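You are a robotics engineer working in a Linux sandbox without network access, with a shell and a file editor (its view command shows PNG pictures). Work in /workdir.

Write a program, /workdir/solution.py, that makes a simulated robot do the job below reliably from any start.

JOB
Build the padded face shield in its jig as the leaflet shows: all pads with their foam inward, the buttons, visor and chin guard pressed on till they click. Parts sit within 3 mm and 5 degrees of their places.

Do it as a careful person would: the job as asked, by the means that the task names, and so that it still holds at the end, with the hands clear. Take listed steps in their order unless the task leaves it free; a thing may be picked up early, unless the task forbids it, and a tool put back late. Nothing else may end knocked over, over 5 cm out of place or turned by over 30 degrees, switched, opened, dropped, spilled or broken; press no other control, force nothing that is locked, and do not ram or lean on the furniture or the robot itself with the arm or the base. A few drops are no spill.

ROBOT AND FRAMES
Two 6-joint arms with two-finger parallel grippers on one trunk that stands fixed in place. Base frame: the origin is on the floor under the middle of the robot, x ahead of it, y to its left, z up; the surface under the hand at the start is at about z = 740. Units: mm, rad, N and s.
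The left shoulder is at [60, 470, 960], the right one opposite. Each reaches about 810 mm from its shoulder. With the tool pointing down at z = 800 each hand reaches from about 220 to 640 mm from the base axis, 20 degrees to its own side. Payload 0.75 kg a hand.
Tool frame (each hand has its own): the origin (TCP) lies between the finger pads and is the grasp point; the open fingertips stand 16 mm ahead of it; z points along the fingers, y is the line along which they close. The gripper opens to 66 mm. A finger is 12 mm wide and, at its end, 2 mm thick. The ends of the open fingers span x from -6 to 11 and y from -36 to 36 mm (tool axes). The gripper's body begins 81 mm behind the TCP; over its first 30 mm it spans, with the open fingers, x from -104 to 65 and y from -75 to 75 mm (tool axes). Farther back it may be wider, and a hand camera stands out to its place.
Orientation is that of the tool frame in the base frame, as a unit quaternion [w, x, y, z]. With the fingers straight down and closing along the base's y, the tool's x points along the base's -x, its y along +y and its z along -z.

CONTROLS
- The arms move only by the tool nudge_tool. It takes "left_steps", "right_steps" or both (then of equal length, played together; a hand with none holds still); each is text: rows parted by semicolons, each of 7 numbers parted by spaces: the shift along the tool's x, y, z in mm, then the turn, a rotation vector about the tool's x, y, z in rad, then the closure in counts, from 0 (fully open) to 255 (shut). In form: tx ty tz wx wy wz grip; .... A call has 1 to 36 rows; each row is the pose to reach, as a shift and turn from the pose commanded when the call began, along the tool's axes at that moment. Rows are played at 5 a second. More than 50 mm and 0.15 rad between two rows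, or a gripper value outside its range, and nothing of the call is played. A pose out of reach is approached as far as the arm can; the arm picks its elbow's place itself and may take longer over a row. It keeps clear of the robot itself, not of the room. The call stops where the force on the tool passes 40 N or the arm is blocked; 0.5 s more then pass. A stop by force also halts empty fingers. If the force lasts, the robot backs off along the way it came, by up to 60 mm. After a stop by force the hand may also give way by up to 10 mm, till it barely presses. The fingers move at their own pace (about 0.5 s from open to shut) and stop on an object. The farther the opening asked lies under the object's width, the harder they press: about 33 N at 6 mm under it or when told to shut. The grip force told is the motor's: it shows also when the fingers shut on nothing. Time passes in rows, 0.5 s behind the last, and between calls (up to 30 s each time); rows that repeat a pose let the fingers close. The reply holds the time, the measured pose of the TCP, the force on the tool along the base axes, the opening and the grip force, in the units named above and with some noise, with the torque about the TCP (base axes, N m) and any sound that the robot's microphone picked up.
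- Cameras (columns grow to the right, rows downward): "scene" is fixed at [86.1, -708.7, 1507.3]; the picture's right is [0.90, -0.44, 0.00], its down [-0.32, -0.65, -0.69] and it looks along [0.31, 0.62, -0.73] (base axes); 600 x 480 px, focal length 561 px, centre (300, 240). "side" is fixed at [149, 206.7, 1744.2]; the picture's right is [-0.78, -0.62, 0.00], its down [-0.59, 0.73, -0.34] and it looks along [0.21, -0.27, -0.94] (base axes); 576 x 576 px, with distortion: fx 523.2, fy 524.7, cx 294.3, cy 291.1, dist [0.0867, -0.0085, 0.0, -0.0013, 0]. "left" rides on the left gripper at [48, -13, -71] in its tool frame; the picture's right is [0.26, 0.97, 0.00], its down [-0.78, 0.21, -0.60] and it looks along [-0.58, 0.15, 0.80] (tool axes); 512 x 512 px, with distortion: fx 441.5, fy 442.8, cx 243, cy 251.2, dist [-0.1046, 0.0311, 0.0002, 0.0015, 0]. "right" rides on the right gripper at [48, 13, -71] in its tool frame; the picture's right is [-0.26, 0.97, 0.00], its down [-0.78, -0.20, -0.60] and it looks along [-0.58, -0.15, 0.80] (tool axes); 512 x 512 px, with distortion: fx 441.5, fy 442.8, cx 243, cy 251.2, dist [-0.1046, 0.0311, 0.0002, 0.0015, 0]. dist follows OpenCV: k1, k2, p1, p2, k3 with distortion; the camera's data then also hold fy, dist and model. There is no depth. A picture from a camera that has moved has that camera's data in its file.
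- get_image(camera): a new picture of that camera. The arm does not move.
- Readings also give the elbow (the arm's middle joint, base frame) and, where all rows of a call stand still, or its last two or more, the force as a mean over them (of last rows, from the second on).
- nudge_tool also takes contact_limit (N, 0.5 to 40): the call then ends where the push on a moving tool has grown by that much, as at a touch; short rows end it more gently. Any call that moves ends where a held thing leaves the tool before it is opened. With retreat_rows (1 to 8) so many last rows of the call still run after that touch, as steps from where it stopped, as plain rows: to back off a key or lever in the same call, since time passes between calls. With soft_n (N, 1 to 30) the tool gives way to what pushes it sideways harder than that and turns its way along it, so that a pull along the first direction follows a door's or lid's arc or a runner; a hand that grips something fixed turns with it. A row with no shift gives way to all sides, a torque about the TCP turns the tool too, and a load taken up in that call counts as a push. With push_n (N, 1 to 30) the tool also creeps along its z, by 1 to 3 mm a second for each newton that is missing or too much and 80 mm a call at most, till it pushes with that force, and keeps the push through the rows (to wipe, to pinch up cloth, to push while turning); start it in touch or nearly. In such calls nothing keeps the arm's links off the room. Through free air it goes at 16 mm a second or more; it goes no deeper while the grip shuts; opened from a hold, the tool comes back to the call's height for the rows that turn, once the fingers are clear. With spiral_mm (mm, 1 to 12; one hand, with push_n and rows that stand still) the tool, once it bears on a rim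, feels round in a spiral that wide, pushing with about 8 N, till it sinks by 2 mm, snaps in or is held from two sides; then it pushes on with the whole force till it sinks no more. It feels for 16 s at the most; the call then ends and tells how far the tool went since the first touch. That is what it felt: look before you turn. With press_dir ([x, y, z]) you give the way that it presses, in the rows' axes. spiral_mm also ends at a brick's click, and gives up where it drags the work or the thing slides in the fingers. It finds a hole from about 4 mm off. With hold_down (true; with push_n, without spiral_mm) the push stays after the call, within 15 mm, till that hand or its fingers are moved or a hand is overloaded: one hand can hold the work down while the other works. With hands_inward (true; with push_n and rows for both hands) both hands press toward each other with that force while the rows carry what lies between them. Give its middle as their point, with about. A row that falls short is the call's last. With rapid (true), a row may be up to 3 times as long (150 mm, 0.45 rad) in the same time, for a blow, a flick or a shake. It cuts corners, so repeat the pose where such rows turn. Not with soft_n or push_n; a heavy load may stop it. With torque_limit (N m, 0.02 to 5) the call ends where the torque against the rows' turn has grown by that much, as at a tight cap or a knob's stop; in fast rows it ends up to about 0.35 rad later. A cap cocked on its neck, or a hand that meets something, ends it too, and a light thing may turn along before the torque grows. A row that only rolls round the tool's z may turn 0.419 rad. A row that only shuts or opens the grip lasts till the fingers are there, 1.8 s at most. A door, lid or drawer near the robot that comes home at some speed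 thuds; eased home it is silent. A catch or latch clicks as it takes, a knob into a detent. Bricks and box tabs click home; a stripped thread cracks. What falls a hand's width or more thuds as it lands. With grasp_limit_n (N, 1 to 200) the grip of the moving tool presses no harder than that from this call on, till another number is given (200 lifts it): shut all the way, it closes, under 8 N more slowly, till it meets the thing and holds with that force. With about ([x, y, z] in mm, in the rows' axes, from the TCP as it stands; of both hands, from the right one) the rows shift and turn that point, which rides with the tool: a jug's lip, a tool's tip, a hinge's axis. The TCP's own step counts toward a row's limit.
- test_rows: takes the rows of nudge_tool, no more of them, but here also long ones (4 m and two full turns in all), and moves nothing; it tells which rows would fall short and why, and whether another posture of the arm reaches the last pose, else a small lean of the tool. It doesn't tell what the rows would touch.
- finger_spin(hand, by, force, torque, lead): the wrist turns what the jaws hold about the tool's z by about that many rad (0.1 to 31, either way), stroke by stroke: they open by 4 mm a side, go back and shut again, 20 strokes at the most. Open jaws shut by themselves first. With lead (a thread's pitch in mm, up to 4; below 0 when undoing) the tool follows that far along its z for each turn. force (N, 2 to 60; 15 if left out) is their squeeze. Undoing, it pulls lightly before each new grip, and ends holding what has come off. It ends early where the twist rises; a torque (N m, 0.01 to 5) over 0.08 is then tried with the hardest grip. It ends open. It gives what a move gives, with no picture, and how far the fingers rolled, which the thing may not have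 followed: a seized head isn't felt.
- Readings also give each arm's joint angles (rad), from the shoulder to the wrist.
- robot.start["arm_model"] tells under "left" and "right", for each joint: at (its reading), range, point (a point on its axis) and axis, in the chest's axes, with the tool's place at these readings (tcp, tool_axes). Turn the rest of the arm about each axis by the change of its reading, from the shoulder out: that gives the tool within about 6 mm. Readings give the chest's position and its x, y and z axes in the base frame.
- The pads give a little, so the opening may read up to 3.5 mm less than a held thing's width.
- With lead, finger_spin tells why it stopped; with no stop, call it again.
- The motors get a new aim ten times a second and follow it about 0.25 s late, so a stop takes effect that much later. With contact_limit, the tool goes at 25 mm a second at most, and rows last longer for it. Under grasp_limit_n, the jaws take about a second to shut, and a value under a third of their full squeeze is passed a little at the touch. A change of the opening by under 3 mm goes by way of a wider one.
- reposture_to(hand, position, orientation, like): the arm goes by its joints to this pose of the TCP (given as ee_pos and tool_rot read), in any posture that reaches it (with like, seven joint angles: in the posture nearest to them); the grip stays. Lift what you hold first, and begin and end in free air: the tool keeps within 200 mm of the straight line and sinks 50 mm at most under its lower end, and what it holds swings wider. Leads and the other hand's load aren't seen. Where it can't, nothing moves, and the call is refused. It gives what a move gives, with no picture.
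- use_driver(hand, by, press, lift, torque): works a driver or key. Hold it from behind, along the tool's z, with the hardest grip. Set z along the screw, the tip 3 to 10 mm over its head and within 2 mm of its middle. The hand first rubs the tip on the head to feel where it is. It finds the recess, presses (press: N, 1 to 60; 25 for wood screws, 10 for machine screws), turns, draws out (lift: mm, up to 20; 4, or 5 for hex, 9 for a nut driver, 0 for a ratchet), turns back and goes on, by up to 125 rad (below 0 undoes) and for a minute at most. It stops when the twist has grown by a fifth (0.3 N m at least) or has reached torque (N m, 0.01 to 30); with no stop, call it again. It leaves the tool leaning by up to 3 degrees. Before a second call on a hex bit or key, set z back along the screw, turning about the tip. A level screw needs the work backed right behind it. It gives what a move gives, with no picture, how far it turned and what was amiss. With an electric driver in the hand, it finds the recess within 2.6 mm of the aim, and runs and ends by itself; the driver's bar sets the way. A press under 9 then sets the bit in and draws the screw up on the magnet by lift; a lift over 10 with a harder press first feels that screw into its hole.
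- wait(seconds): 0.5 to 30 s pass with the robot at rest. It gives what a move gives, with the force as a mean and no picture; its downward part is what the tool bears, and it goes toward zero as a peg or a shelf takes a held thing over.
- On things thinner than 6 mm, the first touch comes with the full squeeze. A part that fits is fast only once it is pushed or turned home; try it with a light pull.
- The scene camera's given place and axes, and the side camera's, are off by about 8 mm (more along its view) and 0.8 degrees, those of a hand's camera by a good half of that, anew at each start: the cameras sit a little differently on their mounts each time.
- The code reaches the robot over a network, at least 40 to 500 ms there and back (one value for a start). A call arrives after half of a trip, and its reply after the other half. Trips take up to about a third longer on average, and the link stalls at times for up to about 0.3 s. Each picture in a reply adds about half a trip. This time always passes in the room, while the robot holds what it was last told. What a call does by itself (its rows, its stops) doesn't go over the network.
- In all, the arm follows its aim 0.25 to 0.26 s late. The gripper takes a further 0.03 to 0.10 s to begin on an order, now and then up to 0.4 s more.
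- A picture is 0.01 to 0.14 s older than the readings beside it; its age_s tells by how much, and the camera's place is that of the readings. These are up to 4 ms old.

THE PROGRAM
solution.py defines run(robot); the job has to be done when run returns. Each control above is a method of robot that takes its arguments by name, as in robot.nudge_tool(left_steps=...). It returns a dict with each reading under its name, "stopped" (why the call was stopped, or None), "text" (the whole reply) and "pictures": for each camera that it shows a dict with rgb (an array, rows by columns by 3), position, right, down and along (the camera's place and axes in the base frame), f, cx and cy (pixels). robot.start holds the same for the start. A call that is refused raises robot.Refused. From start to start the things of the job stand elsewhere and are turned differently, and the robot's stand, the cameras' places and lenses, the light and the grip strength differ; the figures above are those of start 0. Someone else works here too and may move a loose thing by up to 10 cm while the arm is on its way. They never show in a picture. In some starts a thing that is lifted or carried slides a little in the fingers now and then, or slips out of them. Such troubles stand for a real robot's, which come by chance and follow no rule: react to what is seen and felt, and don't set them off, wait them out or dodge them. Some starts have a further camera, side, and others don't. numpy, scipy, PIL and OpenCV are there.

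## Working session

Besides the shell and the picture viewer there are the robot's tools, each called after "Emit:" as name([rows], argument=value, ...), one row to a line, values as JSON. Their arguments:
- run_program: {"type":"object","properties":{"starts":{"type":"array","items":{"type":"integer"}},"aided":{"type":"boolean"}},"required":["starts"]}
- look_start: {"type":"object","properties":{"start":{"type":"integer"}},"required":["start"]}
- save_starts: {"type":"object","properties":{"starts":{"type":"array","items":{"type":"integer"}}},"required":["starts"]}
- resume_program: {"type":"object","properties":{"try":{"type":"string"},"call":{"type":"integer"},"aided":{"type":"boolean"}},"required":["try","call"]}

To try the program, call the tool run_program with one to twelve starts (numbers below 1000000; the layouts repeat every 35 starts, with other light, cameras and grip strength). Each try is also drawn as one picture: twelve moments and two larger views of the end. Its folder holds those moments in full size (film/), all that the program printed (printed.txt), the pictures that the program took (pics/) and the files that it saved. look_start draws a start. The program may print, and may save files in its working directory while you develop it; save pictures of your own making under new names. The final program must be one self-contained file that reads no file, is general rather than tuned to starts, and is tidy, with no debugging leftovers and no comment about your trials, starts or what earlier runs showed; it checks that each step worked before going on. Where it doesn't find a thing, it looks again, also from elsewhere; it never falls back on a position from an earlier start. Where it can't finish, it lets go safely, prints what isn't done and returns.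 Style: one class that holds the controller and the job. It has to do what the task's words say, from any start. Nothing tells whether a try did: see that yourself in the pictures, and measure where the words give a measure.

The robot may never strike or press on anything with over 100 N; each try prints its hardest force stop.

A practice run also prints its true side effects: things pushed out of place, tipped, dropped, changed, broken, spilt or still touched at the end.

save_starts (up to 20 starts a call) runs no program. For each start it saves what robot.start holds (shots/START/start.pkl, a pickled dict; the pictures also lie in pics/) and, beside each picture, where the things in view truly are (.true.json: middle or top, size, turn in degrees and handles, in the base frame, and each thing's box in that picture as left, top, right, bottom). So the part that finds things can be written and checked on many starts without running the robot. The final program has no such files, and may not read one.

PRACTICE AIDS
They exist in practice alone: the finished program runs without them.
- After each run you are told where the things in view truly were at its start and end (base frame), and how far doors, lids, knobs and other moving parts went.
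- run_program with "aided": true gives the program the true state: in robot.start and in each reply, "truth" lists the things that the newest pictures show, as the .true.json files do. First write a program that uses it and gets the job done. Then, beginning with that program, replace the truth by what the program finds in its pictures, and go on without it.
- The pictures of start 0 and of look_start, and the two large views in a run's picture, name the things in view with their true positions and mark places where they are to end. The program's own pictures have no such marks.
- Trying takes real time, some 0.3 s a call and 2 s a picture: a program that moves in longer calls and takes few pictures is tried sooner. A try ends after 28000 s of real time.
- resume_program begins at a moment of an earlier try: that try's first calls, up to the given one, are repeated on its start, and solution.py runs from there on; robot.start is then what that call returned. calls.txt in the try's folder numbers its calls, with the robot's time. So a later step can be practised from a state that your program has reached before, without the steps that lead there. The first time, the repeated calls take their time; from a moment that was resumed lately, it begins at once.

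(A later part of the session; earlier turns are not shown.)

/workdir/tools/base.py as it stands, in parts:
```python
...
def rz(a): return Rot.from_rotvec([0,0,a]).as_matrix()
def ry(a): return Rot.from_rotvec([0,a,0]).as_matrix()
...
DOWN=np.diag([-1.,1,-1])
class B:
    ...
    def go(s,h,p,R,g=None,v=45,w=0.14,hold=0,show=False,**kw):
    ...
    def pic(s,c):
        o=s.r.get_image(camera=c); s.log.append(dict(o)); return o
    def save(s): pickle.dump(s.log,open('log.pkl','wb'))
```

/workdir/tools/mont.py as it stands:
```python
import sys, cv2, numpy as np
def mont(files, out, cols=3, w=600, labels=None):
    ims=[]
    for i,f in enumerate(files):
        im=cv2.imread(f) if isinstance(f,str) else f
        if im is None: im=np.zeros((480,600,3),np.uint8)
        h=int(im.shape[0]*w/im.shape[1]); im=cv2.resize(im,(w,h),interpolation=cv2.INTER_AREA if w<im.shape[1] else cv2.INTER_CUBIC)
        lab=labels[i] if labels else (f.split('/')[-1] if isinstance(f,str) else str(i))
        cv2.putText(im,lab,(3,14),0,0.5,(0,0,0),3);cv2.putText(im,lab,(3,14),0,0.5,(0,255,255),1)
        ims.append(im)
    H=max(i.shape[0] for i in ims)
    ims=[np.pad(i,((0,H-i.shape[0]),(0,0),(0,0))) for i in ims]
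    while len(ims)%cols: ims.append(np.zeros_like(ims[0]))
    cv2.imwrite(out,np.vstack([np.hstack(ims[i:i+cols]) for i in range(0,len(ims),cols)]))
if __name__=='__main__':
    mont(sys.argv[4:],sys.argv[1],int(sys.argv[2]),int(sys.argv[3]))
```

Emit:
run_program(starts=[0], aided=true)

```text
start 0: the program ran to its end; ended at 16 s after 20 calls; force stops 0; side effects: none; picture: runs/004_start0/film.png
truly, at the start (base frame, mm): shield frame middle [347.0, 224.0, 753.0], turned 171.0 degrees; back strap middle [558.0, 225.0, 747.0], turned 48.0 degrees; wide pad middle [600.0, -379.0, 749.0], turned -42.0 degrees; wide pad middle [440.0, -192.0, 749.0], turned -50.0 degrees; wide pad middle [526.0, -223.0, 749.0], turned 158.0 degrees; wide pad middle [310.0, -257.0, 749.0], turned 95.0 degrees; temple pad middle [581.0, -224.0, 749.0], turned 86.0 degrees; temple pad middle [270.0, -197.0, 749.0], turned -156.0 degrees; strap button middle [286.0, -359.0, 746.0], turned 140.0 degrees; strap button middle [291.0, -102.0, 746.0], turned -160.0 degrees; shield visor middle [431.0, -449.0, 820.0], turned 166.0 degrees; chin guard middle [377.0, -275.0, 747.0], turned 90.0 degrees
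truly, at the end (base frame, mm): shield frame middle [347.0, 224.0, 753.0], turned 171.0 degrees; back strap middle [558.0, 225.0, 747.0], turned 48.0 degrees; wide pad middle [600.0, -379.0, 749.0], turned -42.0 degrees; wide pad middle [440.0, -192.0, 749.0], turned -50.0 degrees; wide pad middle [526.0, -223.0, 749.0], turned 158.0 degrees; wide pad middle [310.0, -257.0, 749.0], turned 95.0 degrees; temple pad middle [581.0, -224.0, 749.0], turned 86.0 degrees; temple pad middle [270.0, -197.0, 749.0], turned -156.0 degrees; strap button middle [286.0, -359.0, 746.0], turned 140.0 degrees; strap button middle [291.0, -102.0, 746.0], turned -160.0 degrees; shield visor middle [431.0, -449.0, 820.0], turned 166.0 degrees; chin guard middle [377.0, -275.0, 747.0], turned 90.0 degrees; clip packet middle [410.0, -580.0, 751.0], turned -95.0 degrees; ear saver bundle middle [320.0, -630.0, 750.0], turned -86.0 degrees
['Refused', 'start']
right cmd [ 300 -300 1050] err [ 0.8  0.2 -0.3] [-0.3  0.3 -0.2] F [6.7, 5.2, 4.2] gap 65.9 stop None t 1.2 []
time_s: 1.2
left_ee_pos: [340.0, 93.6, 1034.3]
left_tool_rot: [-0.005, 0.002, 1.0, 0.008]
left_contact_force: [-0.7, 1.0, -1.6]
left_torque: [-0.23, -0.16, 0.0]
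left_finger_gap: 65.9
left_grip_force: 0.1
left_joint angles: [0.932, 0.408, 0.0, 1.087, 0.0, 1.665, 0.927]
left_elbow: [164.1, 331.0, 1212.2]
right_ee_pos: [300.8, -299.8, 1049.7]
right_tool_rot: [-0.003, 0.002, 1.0, -0.003]
right_contact_force: [6.7, 5.2, 4.2]
right_torque: [-0.24, 0.18, -0.05]
right_finger_gap: 65.9
right_grip_force: 0.0
right_joint angles: [0.616, -0.206, 0.0, 1.831, 0.0, 1.524, 0.62]
right_elbow: [57.1, -471.9, 1266.0]
right joints allow a turn about the tool's z of: [2.443, -3.665]
chest position: [0.1, -0.1, 960.0]
chest axes: [[1.0, 0.0, 0.0], [0.0, 1.0, 0.0], [0.0, 0.0, 1.0]]
left cmd [ 600.  130. 1000.] err [-30.8  -4.7  10.2] [-0.7  2.1  1.9] F [-1.1, 1.3, 2.1] gap 65.9 stop None t 3.2 []
left cmd [ 600.   30. 1000.] err [-32.2  94.8   4.6] [-0.2  2.7  2. ] F [-5.7, 4.0, 0.1] gap 65.9 stop None t 4.4 []
left cmd [ 600.  -50. 1000.] err [-33.3 173.    3.6] [-0.1  2.8  1.9] F [-3.9, 2.9, 0.4] gap 65.9 stop None t 5.5 []
left cmd [565. -50. 930.] err [-36.8 171.3  -8.3] [0.9 4.  1.6] F [17.9, -14.3, 0.0] gap 65.9 stop None t 7.1 []
left cmd [565.  30. 930.] err [-37.6 174.6  -2.8] [0.6 3.6 2.2] F [15.0, -8.7, 0.2] gap 65.9 stop None t 8.4 []
left cmd [565. 130. 930.] err [-41.9 171.5  -1.4] [0.3 3.6 1.9] F [13.6, -6.0, -0.1] gap 65.9 stop None t 9.9 []
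left cmd [540. 130. 880.] err [-44.5 170.7   2.4] [0.1 3.6 1.8] F [12.3, -4.7, -2.5] gap 65.9 stop None t 11.2 []
left cmd [540.  30. 880.] err [-43.9 171.    6.6] [-0.2  2.8  1.5] F [-10.8, 6.4, -0.8] gap 65.9 stop None t 12.8 []
left cmd [540. -50. 880.] err [-42.8 169.7   4.9] [-0.1  2.8  1.4] F [-11.8, 8.9, -1.1] gap 65.9 stop None t 14.1 []
taken
dict_keys(['stopped', 'text', 'taken', 'truth', 'pictures'])
left cmd [ 400  100 1000] err [-34.6 164.8  10.5] [0.  2.6 1.7] F [10.2, -6.2, 1.6] gap 65.9 stop None t 16.2 []
```

```bash
cd /workdir; ls runs/004_start0 runs/004_start0/pics; cat runs/004_start0/calls.txt | cut -c1-200; python3 -c "
import pickle
L=pickle.load(open('runs/004_start0/log.pkl','rb'))
for i in (1,3): print(L[i]['text']); print(L[i].keys())
print(L[2].keys(), L[2]['taken'])
"; python3 tools/mont.py v/a.png 3 600 runs/004_start0/pics/0*left.png
```

```text
runs/004_start0:
calls.txt
film
film.png
log.pkl
pics
printed.txt
solution.py

runs/004_start0/pics:
000_left.json
000_left.png
000_right.json
000_right.png
000_scene.json
000_scene.png
000_side.json
000_side.png
003_left.json
003_left.png
005_left.json
005_left.png
008_left.json
008_left.png
010_left.json
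010_left.png
012_left.json
012_left.png
014_left.json
014_left.png
017_left.json
017_left.png
019_left.json
019_left.png
021_left.json
021_left.png
1 1.2 s nudge_tool
2 3.2 s nudge_tool
3 3.4 s get_image
4 4.4 s nudge_tool
5 4.6 s get_image
6 5.5 s nudge_tool
7 5.7 s get_image
8 7.1 s nudge_tool
9 7.3 s get_image
10 8.4 s nudge_tool
11 8.6 s get_image
12 9.9 s nudge_tool
13 10.1 s get_image
14 11.2 s nudge_tool
15 11.4 s get_image
16 12.8 s nudge_tool
17 12.9 s get_image
18 14.1 s nudge_tool
19 14.2 s get_image
20 16.2 s nudge_tool
time_s: 3.2
left_ee_pos: [569.2, 125.3, 1010.2]
left_tool_rot: [0.156, 0.105, 0.982, -0.027]
left_contact_force: [-1.1, 1.3, 2.1]
left_torque: [-0.17, -0.13, 0.0]
left_finger_gap: 65.9
left_grip_force: 0.1
left_joint angles: [0.63, 0.939, 0.0, 0.253, -0.11, 1.651, 0.393]
left_elbow: [284.0, 307.1, 1088.8]
left hand out of reach, approached as far as the arm can: row 6 (row 6: the arm is stretched; short by 33.0 mm and 0.052 rad)
right_ee_pos: [300.1, -300.1, 1049.0]
right_tool_rot: [-0.004, 0.002, 1.0, -0.003]
right_contact_force: [6.6, 4.8, 3.9]
right_torque: [-0.22, 0.17, -0.02]
right_finger_gap: 65.9
right_grip_force: 0.0
right_joint angles: [0.616, -0.208, 0.0, 1.836, 0.0, 1.524, 0.618]
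right_elbow: [57.1, -471.9, 1266.0]
left joints allow a turn about the tool's z of: [3.316, -2.618]
chest position: [0.1, -0.1, 960.0]
chest axes: [[1.0, 0.0, 0.0], [0.0, 1.0, 0.0], [0.0, 0.0, 1.0]]
dict_keys(['stopped', 'text', 'time_s', 'left_ee_pos', 'left_tool_rot', 'left_contact_force', 'left_torque', 'left_finger_gap', 'left_grip_force', 'left_joint angles', 'left_elbow', 'left hand out of reach, approached as far as the arm can', 'right_ee_pos', 'right_tool_rot', 'right_contact_force', 'right_torque', 'right_finger_gap', 'right_grip_force', 'right_joint angles', 'right_elbow', "left joints allow a turn about the tool's z of", 'chest position', 'chest axes', 'truth', 'pictures'])
time_s: 4.4
left_ee_pos: [567.8, 124.8, 1004.6]
left_tool_rot: [0.15, 0.105, 0.983, -0.023]
left_contact_force: [-5.7, 4.0, 0.1]
left_torque: [-0.26, -0.16, -0.05]
left_finger_gap: 65.9
left_grip_force: 0.0
left_joint angles: [0.632, 0.951, 0.0, 0.248, -0.11, 1.66, 0.393]
left_elbow: [285.0, 305.0, 1086.1]
left hand out of reach, approached as far as the arm can: row 1 (row 1: the arm is stretched; short by 31.0 mm and 0.0 rad)
right_ee_pos: [300.0, -300.2, 1048.9]
right_tool_rot: [-0.004, 0.002, 1.0, -0.003]
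right_contact_force: [5.5, 5.4, 3.7]
right_torque: [-0.23, 0.17, -0.01]
right_finger_gap: 65.9
right_grip_force: 0.1
right_joint angles: [0.616, -0.208, 0.0, 1.836, 0.0, 1.524, 0.618]
right_elbow: [57.1, -471.9, 1266.0]
left joints allow a turn about the tool's z of: [3.316, -2.618]
chest position: [0.1, -0.1, 960.0]
chest axes: [[1.0, 0.0, 0.0], [0.0, 1.0, 0.0], [0.0, 0.0, 1.0]]
dict_keys(['stopped', 'text', 'time_s', 'left_ee_pos', 'left_tool_rot', 'left_contact_force', 'left_torque', 'left_finger_gap', 'left_grip_force', 'left_joint angles', 'left_elbow', 'left hand out of reach, approached as far as the arm can', 'right_ee_pos', 'right_tool_rot', 'right_contact_force', 'right_torque', 'right_finger_gap', 'right_grip_force', 'right_joint angles', 'right_elbow', "left joints allow a turn about the tool's z of", 'chest position', 'chest axes', 'truth', 'pictures'])
dict_keys(['stopped', 'text', 'taken', 'truth', 'pictures']) 
```

View /workdir/v/a.png

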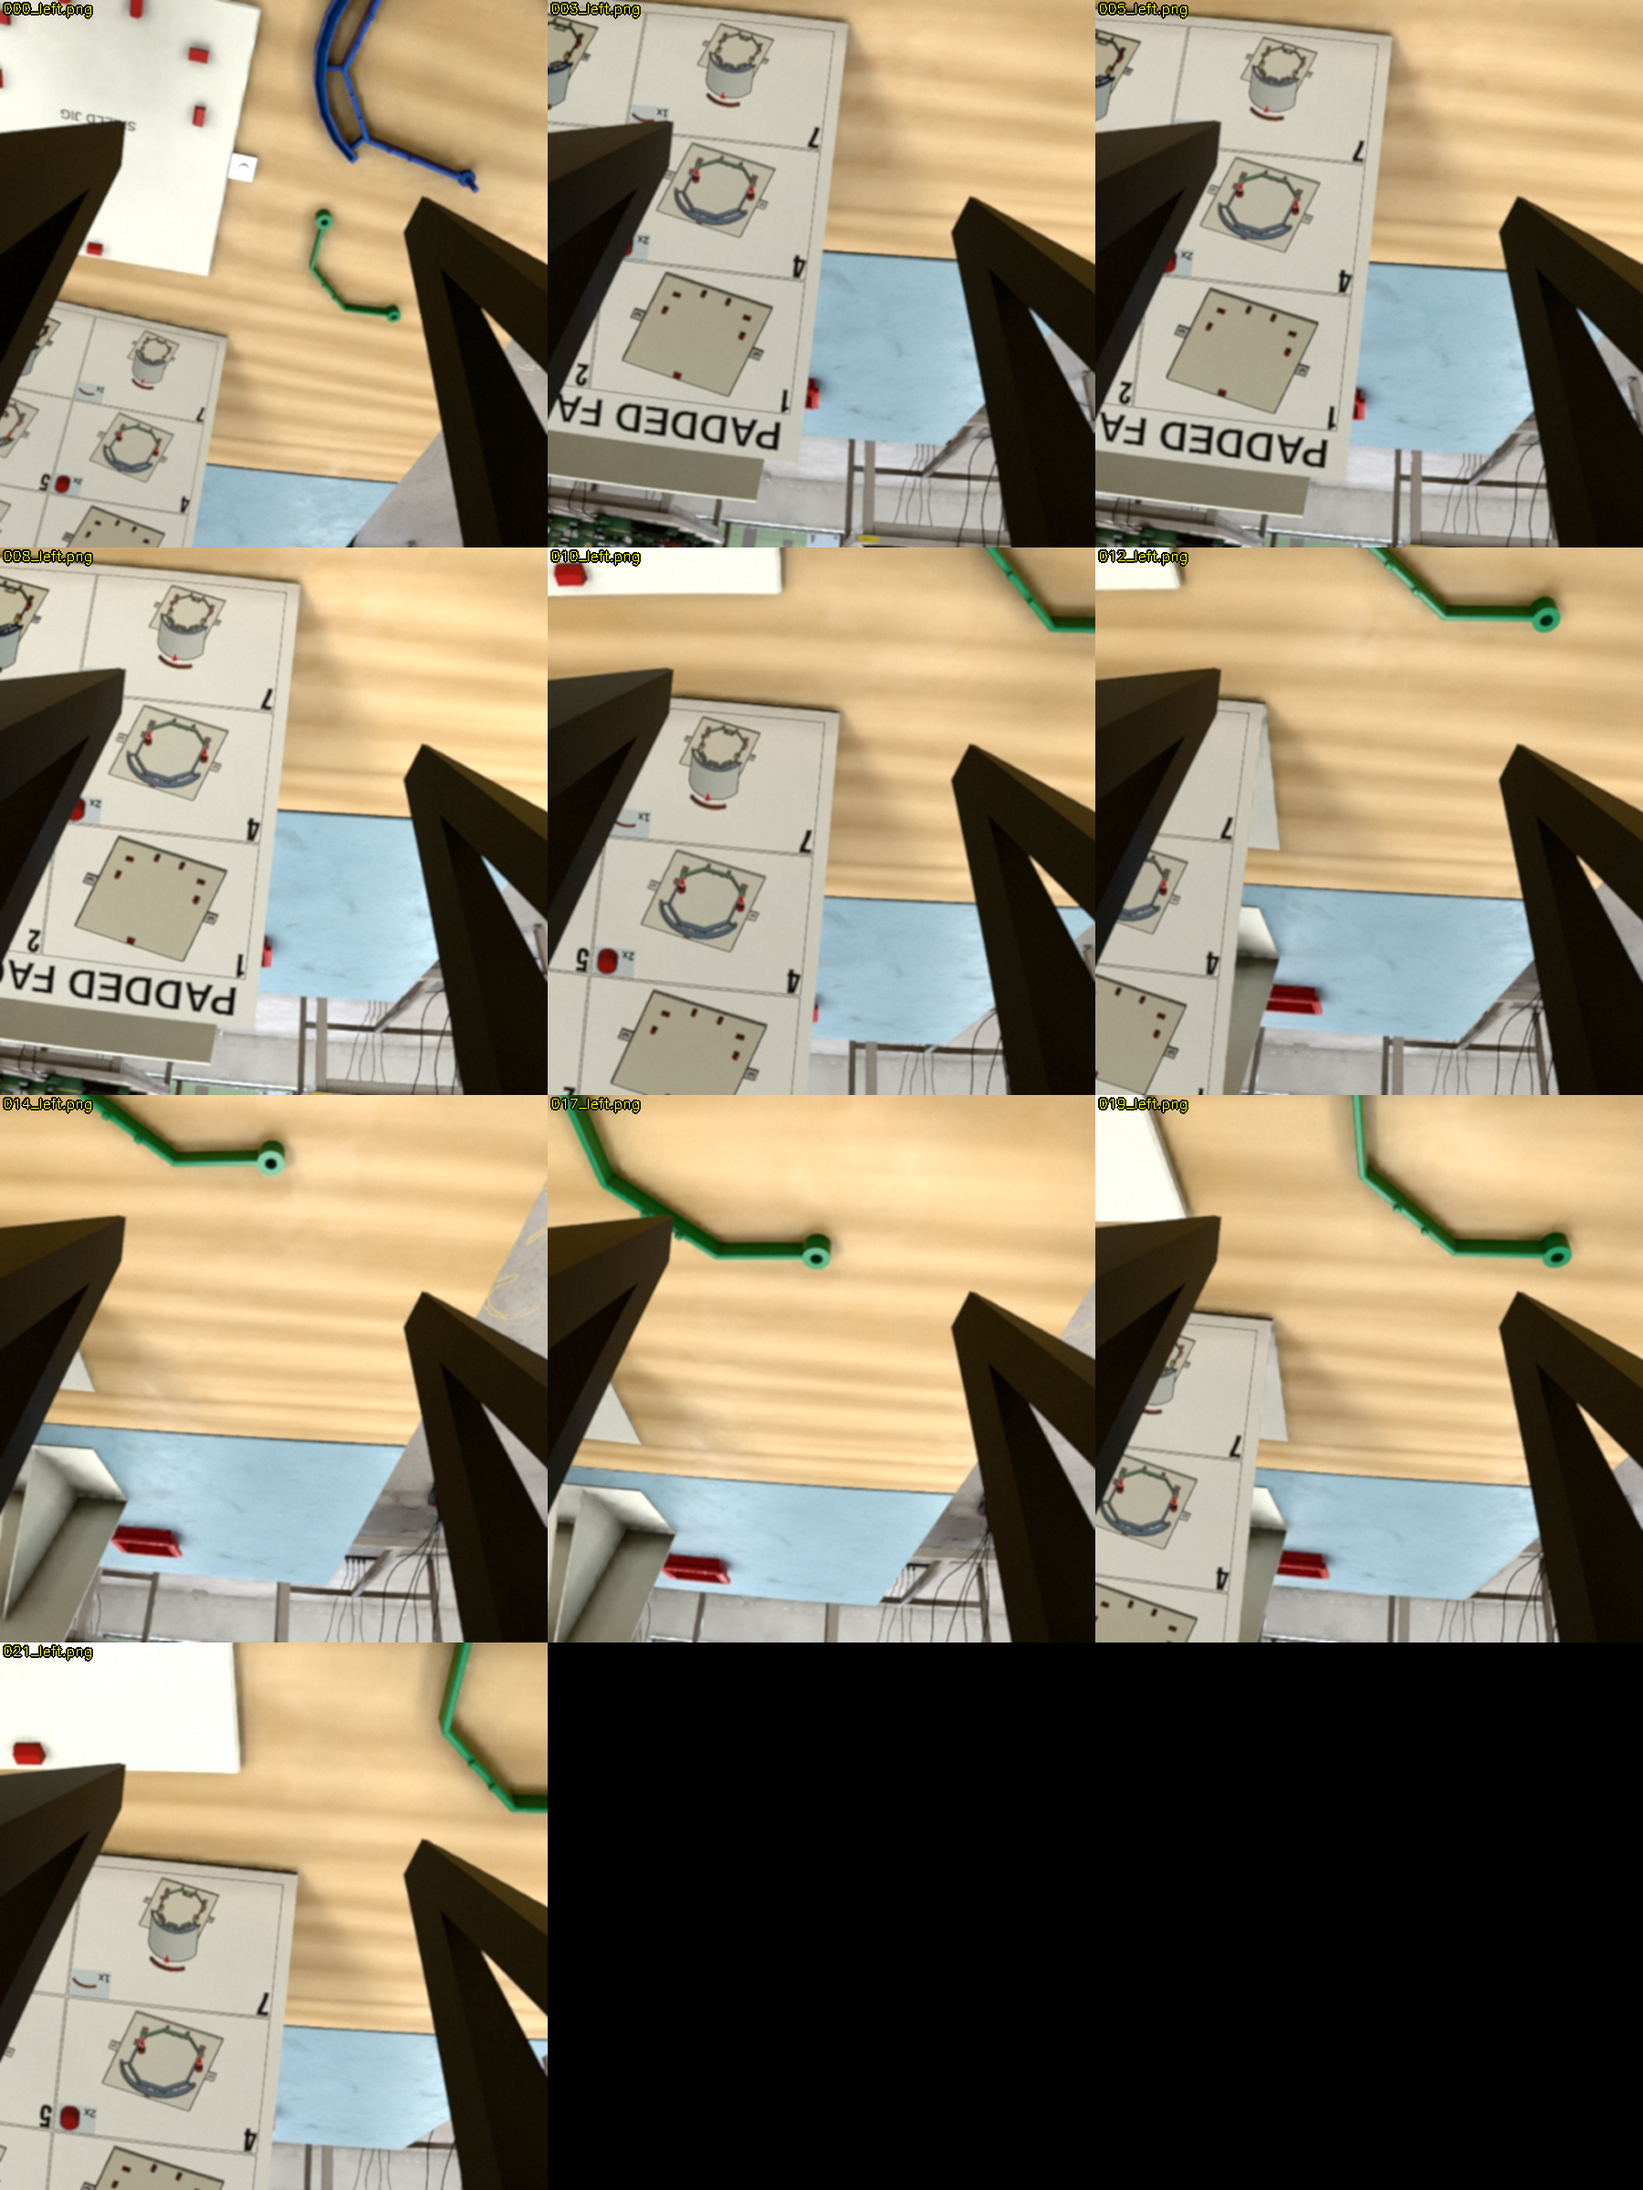

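```bash
cd /workdir; cat >> tools/base.py <<'E'
SH={'left':np.array([60.,470,960]),'right':np.array([60.,-470,960])}
def wrist_dist(h,p,R): return np.linalg.norm(np.array(p)-200*R[:,2]-SH[h])
CAMP={'left':np.array([48.,-13,-71]),'right':np.array([48.,13,-71])}
CAMA={'left':np.array([-.58,.15,.80]),'right':np.array([-.58,-.15,.80])}
def lookat(h,target,dist,yaw,pitch):
    R=rz(yaw)@ry(-pitch)@DOWN
    a=CAMA[h]/np.linalg.norm(CAMA[h])
    p=np.array(target)-R@(CAMP[h]+a*dist)
    return p,R
E
cat > tools/geo.py <<'E'
import numpy as np, cv2, pickle, json, glob
def Kd(c):
    return np.array([[c['f'],0,c['cx']],[0,c.get('fy',c['f']),c['cy']],[0,0,1.]]), np.array(c.get('dist',[0,0,0,0,0]),float)
def Rc(c):
    R=np.array([c['right'],c['down'],c['along']],float).T
    u,s,v=np.linalg.svd(R); return u@v
def proj(c,P):
    K,d=Kd(c); P=(np.atleast_2d(P)-np.array(c['position']))@Rc(c)
    return cv2.projectPoints(P.reshape(-1,1,3),np.zeros(3),np.zeros(3),K,d)[0].reshape(-1,2)
def rays(c,uv):
    K,d=Kd(c); n=cv2.undistortPoints(np.array(uv,float).reshape(-1,1,2),K,d).reshape(-1,2)
    return np.c_[n,np.ones(len(n))]@Rc(c).T
def back(c,uv,z):
    r=rays(c,uv); p=np.array(c['position']); return p+r*((z-p[2])/r[:,2])[:,None]
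def ortho(c,x0,x1,y0,y1,z,res):
    xs=np.arange(x1,x0,-res); ys=np.arange(y1,y0,-res)
    X,Y=np.meshgrid(xs,ys,indexing='ij')
    uv=proj(c,np.c_[X.ravel(),Y.ravel(),np.full(X.size,z)]).reshape(*X.shape,2).astype(np.float32)
    return cv2.remap(c['rgb'],uv[...,0],uv[...,1],cv2.INTER_CUBIC)
def start(i): return pickle.load(open(f'/workdir/shots/{i}/start.pkl','rb'))
def truth(i):
    T={}
    for f in glob.glob(f'/workdir/shots/{i}/pics/*.true.json'):
        for t in json.load(open(f))['things']: T[(t['name'],tuple(t['centre']))]=t
    return list(T.values())
E
python3 -c "
import sys; sys.path.insert(0,'tools')
from geo import *; from mont import *
ims=[]
for i in range(18):
    s=start(i); im=ortho(s['pictures']['scene'],150,850,-650,550,740,2.5)[...,::-1].copy()
    for sy in (470,-470): cv2.circle(im,(int((550-sy)/2.5),int((850-60)/2.5)),int(605/2.5),(255,0,255),1)
    ims.append(im)
mont(ims,'v/a.png',3,480)
c=start(0)['pictures']['scene']; c2=start(0)['pictures']['side']
def tri(cs,uvs):
    A=np.zeros((3,3));b=np.zeros(3)
    for c,uv in zip(cs,uvs):
        r=rays(c,[uv])[0]; r/=np.linalg.norm(r); M=np.eye(3)-np.outer(r,r); A+=M; b+=M@c['position']
    return np.linalg.solve(A,b)
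print(tri([c,c2],[(456,24),(10,155)]),tri([c,c2],[(596,149),(197,21)]),tri([c,c2],[(377,162),(123,279)]),tri([c,c2],[(478,287),(268,156)]))
"
```

```text
[ 822.46392041  100.034957   1003.55485861] [ 781.03177233 -301.79072632  994.15723803] [688.22757672 116.03614563 700.95496882] [ 631.06402188 -295.80553595  736.80192538]
```

View /workdir/v/a.png

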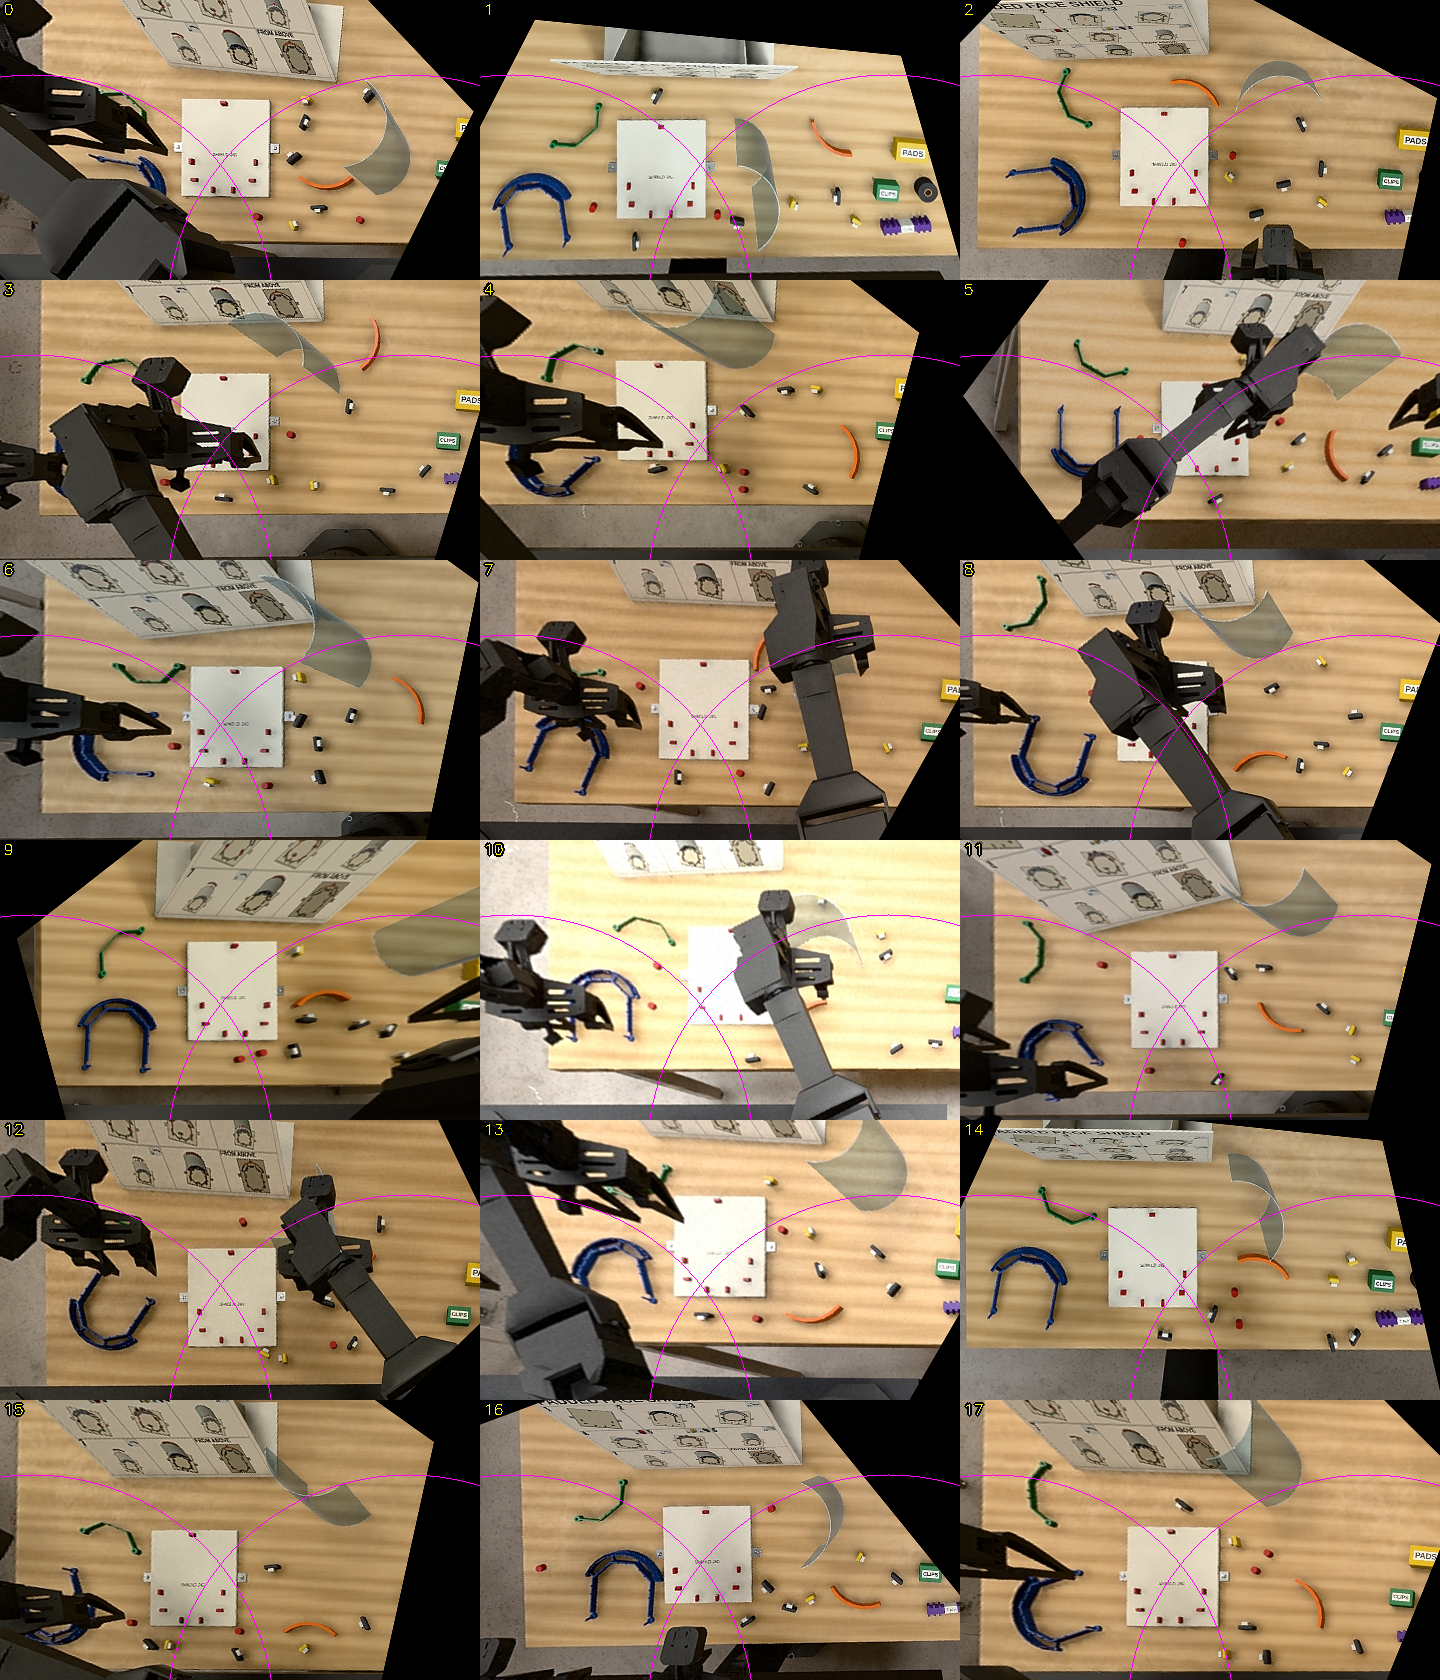

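```bash
cd /workdir; cat > tools/e1.py <<'E'
def run(robot):
    b=B(robot)
    b.go('left',[300,300,1050],DOWN)
    TL=np.array([822,100,1003.]);TR=np.array([781,-302,994.]);BL=np.array([672,116,740.])
    def cell(i,j): return BL+(TR-TL)*(j+.5)/3+(TL-BL)*(0.87-(i+.5)*0.85/3)
    for h,cells in (('right',[(0,2),(0,1),(1,1),(1,2),(2,2),(2,1)]),('left',[(2,0),(1,0),(0,0)])):
        for i,j in cells:
            p,R=lookat(h,cell(i,j),165,0.25 if h=='right' else -0.25,0.5)
            print(i,j,wrist_dist(h,p,R))
            b.go(h,p,R)
            b.pic(h)
        b.go(h,[400,-300 if h=='right' else 300,1050],DOWN)
    b.save()
E
cat tools/base.py tools/e1.py > solution.py; python3 -c "
exec(open('solution.py').read())
TL=np.array([822,100,1003.]);TR=np.array([781,-302,994.]);BL=np.array([672,116,740.])
def cell(i,j): return BL+(TR-TL)*(j+.5)/3+(TL-BL)*(0.87-(i+.5)*0.85/3)
for h,cells in (('right',[(0,2),(0,1),(1,1),(1,2),(2,2),(2,1)]),('left',[(2,0),(1,0),(0,0)])):
  for i,j in cells:
    print([round(wrist_dist(h,*lookat(h,cell(i,j),165,y if h=='right' else -y,pt))) for y,pt in ((.25,.5),(.5,.7),(.6,.9))])
"
```

```text
[588, 541, 509]
[660, 605, 568]
[612, 558, 525]
[534, 489, 461]
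[489, 447, 426]
[573, 522, 494]
[610, 557, 527]
[653, 597, 563]
[704, 647, 608]
```

```bash
cd /workdir; sed -i 's/165,0.25 if h==.right. else -0.25,0.5)/175,0.45 if h=="right" else -0.6,0.8 if h=="right" else 0.9)/' tools/e1.py; cat tools/base.py tools/e1.py > solution.py; grep lookat solution.py
```

```text
def lookat(h,target,dist,yaw,pitch):
            p,R=lookat(h,cell(i,j),175,0.45 if h=="right" else -0.6,0.8 if h=="right" else 0.9)
```

Emit:
run_program(starts=[0], aided=true)

```text
start 0: the program ran to its end; ended at 23 s after 21 calls; force stops 0; side effects: none; picture: runs/005_start0/film.png
truly, at the start (base frame, mm): shield frame middle [347.0, 224.0, 753.0], turned 171.0 degrees; back strap middle [558.0, 225.0, 747.0], turned 48.0 degrees; wide pad middle [600.0, -379.0, 749.0], turned -42.0 degrees; wide pad middle [440.0, -192.0, 749.0], turned -50.0 degrees; wide pad middle [526.0, -223.0, 749.0], turned 158.0 degrees; wide pad middle [310.0, -257.0, 749.0], turned 95.0 degrees; temple pad middle [581.0, -224.0, 749.0], turned 86.0 degrees; temple pad middle [270.0, -197.0, 749.0], turned -156.0 degrees; strap button middle [286.0, -359.0, 746.0], turned 140.0 degrees; strap button middle [291.0, -102.0, 746.0], turned -160.0 degrees; shield visor middle [431.0, -449.0, 820.0], turned 166.0 degrees; chin guard middle [377.0, -275.0, 747.0], turned 90.0 degrees
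truly, at the end (base frame, mm): shield frame middle [347.0, 224.0, 753.0], turned 171.0 degrees; back strap middle [558.0, 225.0, 747.0], turned 48.0 degrees; wide pad middle [600.0, -379.0, 749.0], turned -42.0 degrees; wide pad middle [440.0, -192.0, 749.0], turned -50.0 degrees; wide pad middle [526.0, -223.0, 749.0], turned 158.0 degrees; wide pad middle [310.0, -257.0, 749.0], turned 95.0 degrees; temple pad middle [581.0, -224.0, 749.0], turned 86.0 degrees; temple pad middle [270.0, -197.0, 749.0], turned -156.0 degrees; strap button middle [286.0, -359.0, 746.0], turned 140.0 degrees; strap button middle [291.0, -102.0, 746.0], turned -160.0 degrees; shield visor middle [431.0, -449.0, 820.0], turned 166.0 degrees; chin guard middle [377.0, -275.0, 747.0], turned 90.0 degrees; leaflet middle [747.0, -94.0, 873.0], turned -95.0 degrees; clip packet middle [410.0, -580.0, 751.0], turned -95.0 degrees; pad packet middle [510.0, -640.0, 751.0], turned -95.0 degrees
left cmd [ 300  300 1050] err [ 0.1 -2.1 -1.1] [-0.2  0.3  0.3] F [7.9, -4.7, 3.8] gap 65.9 stop None t 1.6 []
0 2 510.1098693673405
right cmd [ 663.1 -256.5  933.8] err [-4.8 -2.7 -4.1] [-0.1  1.  -0. ] F [-11.2, -2.8, 1.2] gap 65.9 stop None t 4.1 []
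0 1 576.6205696596978
right cmd [ 676.8 -122.5  936.8] err [-4.6  3.3 -3.4] [0.4 0.5 0.4] F [-16.6, -8.7, -0.2] gap 65.9 stop None t 5.7 []
1 1 532.6434366275414
right cmd [ 634.3 -118.   862.2] err [ -3.9  -0.6 -20.1] [-0.6  1.7 -0.1] F [16.6, 10.3, -5.8] gap 65.9 stop None t 7.1 []
1 2 460.2430459952891
right cmd [ 620.6 -252.   859.2] err [ -1.4  -0.3 -14.3] [-0.4  1.2  0.3] F [13.0, 2.4, -6.4] gap 65.9 stop None t 8.6 []
2 2 422.13068283710766
right cmd [ 578.1 -247.4  784.7] err [1.9 2.2 5.5] [0.4 0.  0.1] F [0.9, 1.5, 3.6] gap 65.9 stop None t 11.0 []
2 1 499.6857505018183
right cmd [ 591.8 -113.4  787.7] err [-13.3 -99.2  -1.2] [0.1 0.3 1. ] F [-8.4, -4.4, 3.3] gap 65.9 stop None t 12.2 []
right cmd [ 400 -300 1050] err [  99.1   11.1 -160.7] [  5.  -26.   14.3] F [6.5, 2.6, -4.3] gap 65.9 stop None t 14.0 []
2 0 517.4342624893095
left cmd [609.8  84.8 782. ] err [-4.7 -1.6  0.7] [-0.3  0.9  0.3] F [-6.4, 8.6, 8.3] gap 65.9 stop None t 17.0 []
1 0 552.7664603378541
left cmd [652.3  80.3 856.5] err [ -5.3   0.5 -17.5] [0.5 1.3 0.2] F [-5.4, 2.0, -3.4] gap 65.9 stop None t 18.8 []
0 0 598.4332651143899
left cmd [694.8  75.7 931. ] err [ 1.  1. -2.] [-0.2  0.5  0.4] F [-22.6, 14.3, -1.0] gap 65.9 stop None t 20.5 []
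left cmd [ 400  300 1050] err [ 4.1 -0.3 -2.4] [-0.5  0.  -0.1] F [11.3, -4.8, 2.9] gap 65.9 stop None t 23.2 []
```

```bash
cd /workdir; python3 -c "
import pickle,sys
sys.path.insert(0,'tools')
from mont import *
L=pickle.load(open('runs/005_start0/log.pkl','rb'))
for o in L:
    for l in o['text'].split('\n'):
        if 'reach' in l: print(l)
ims=[list(o['pictures'].values())[0]['rgb'][::-1,::-1,::-1].copy() for o in L if o['pictures']]
mont([ims[i] for i in (8,1,0,7,2,3,6,5,4)],'v/a.png',3,600)
"
```

```text
right hand out of reach, approached as far as the arm can: row 1 (row 1: joint 4, 6 at its end (1 is at the shoulder); short by 13.0 mm and 0.017 rad)
right hand out of reach, approached as far as the arm can: row 4 (row 4: joint 4 at its end (1 is at the shoulder); short by 12.0 mm and 0.035 rad)
```

View /workdir/v/a.png

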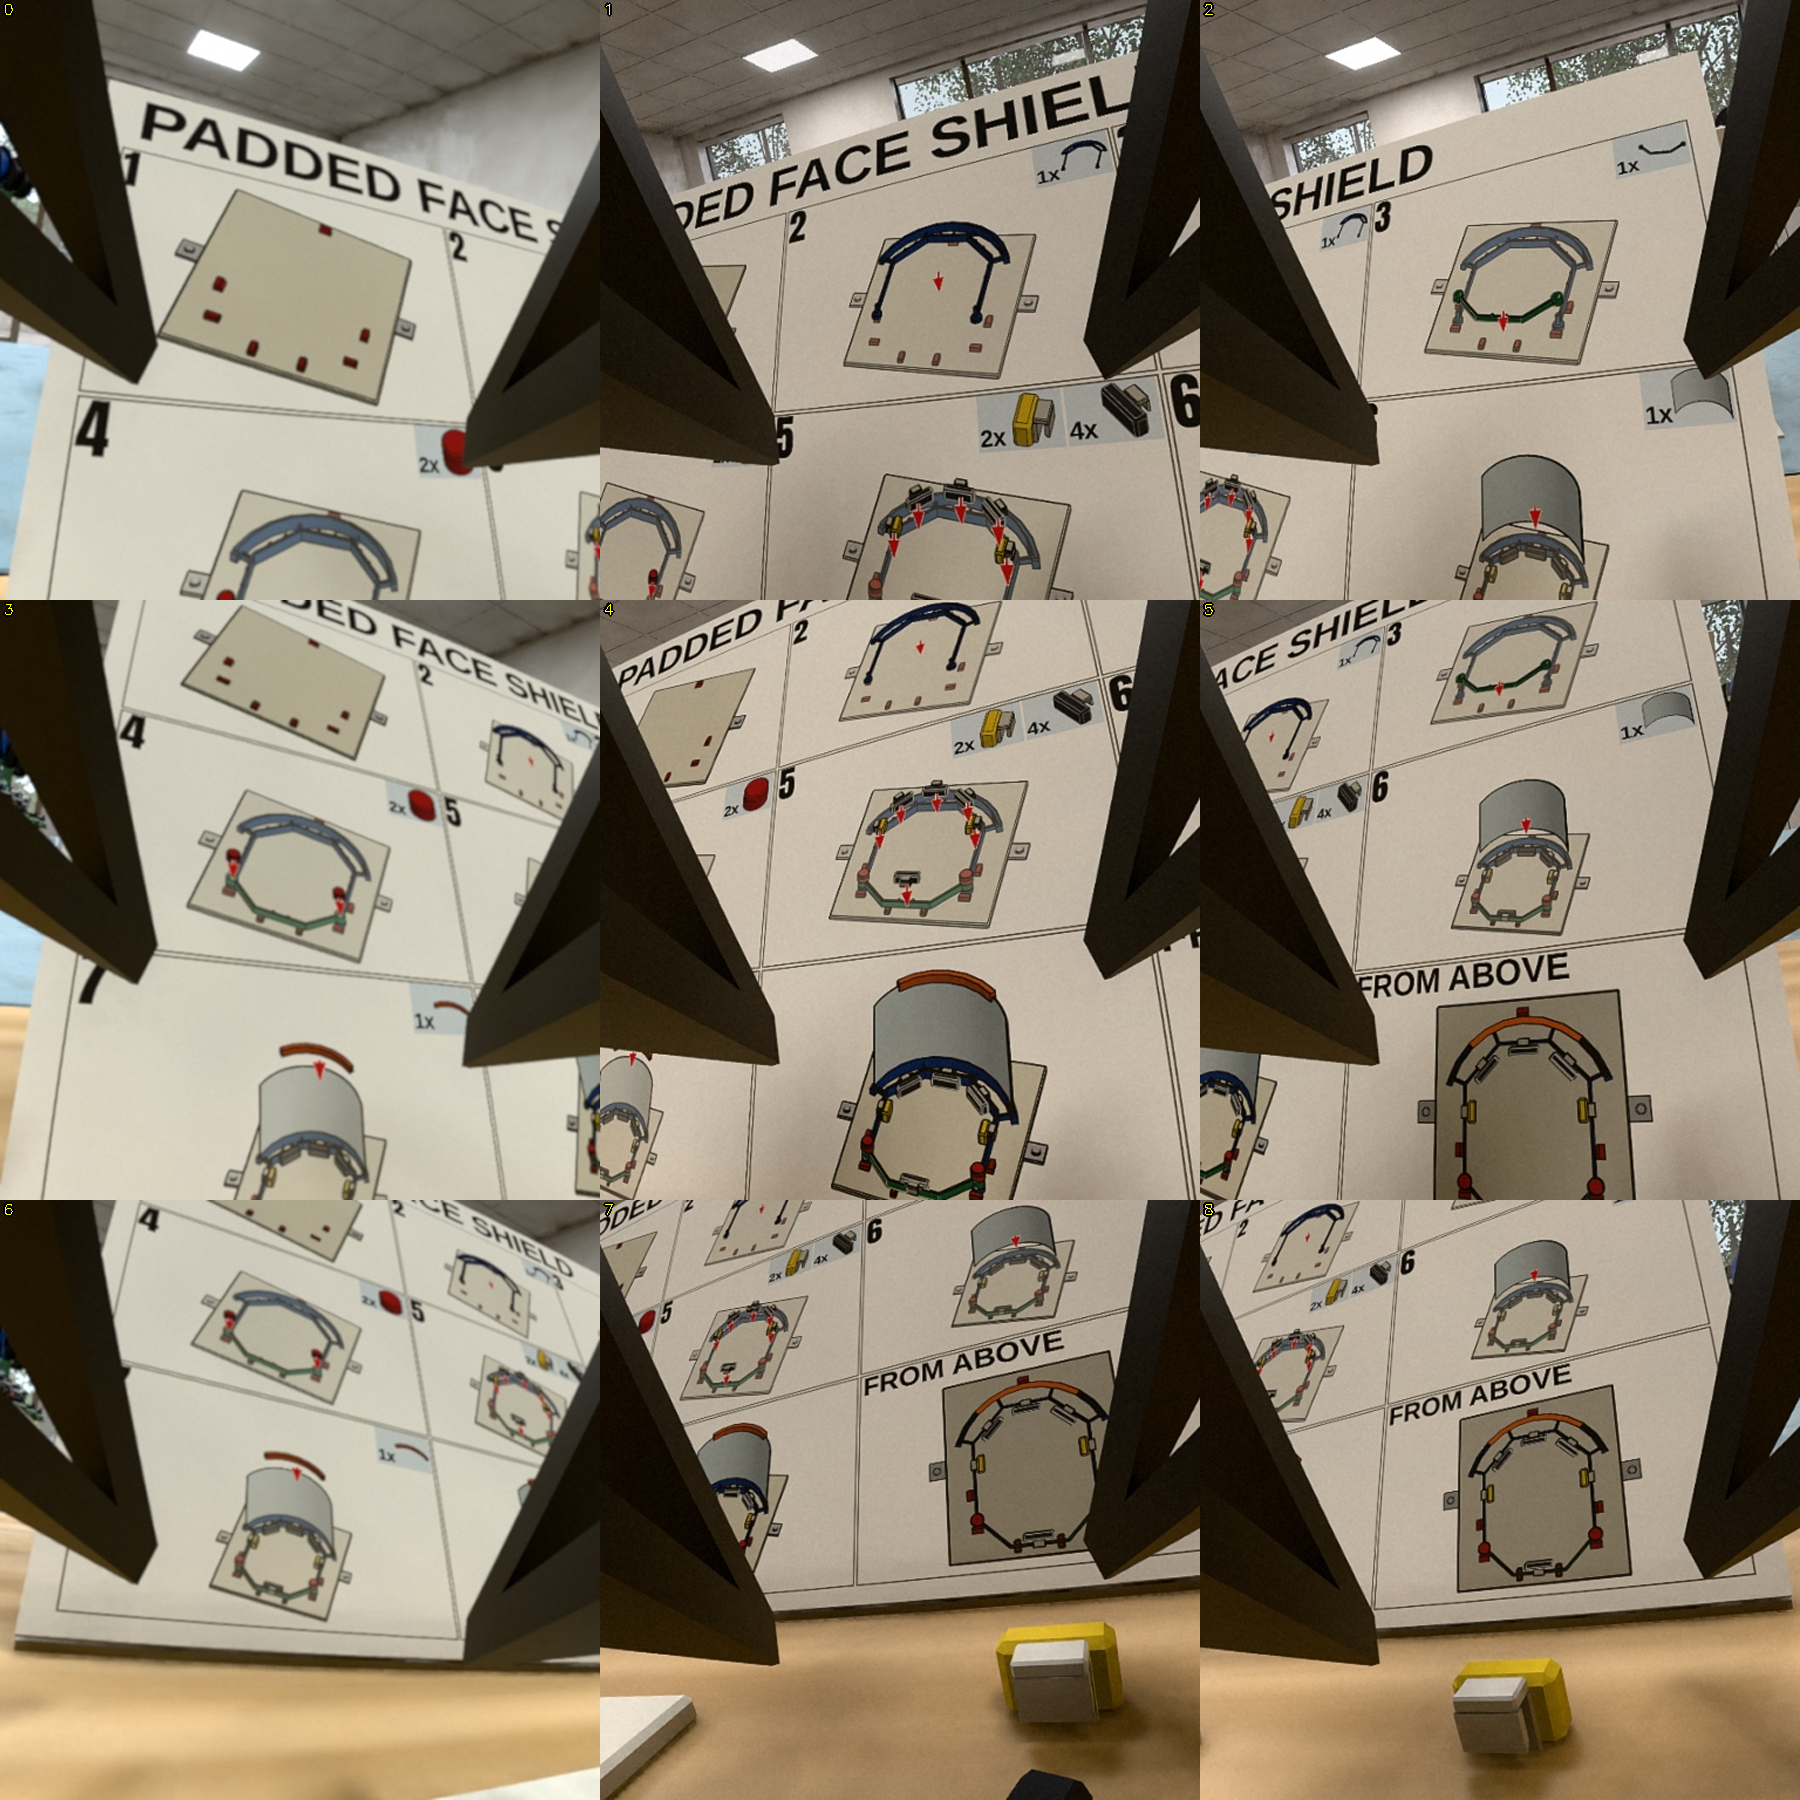

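```bash
cd /workdir; python3 -c "
import pickle,sys
sys.path.insert(0,'tools')
from mont import *
L=pickle.load(open('runs/005_start0/log.pkl','rb'))
ims=[list(o['pictures'].values())[0]['rgb'][::-1,::-1,::-1].copy() for o in L if o['pictures']]
g=lambda a:(255*(a/255.)**0.7).astype('uint8')
mont([g(ims[4][150:350,190:390]),g(ims[3][320:512,180:380]),g(ims[2][130:330,180:380]),g(ims[2][312:512,190:390])],'v/a.png',2,700)
im=cv2.imread('runs/005_start0/film.png'); print(im.shape)
"
```

```text
(1000, 1280, 3)
```

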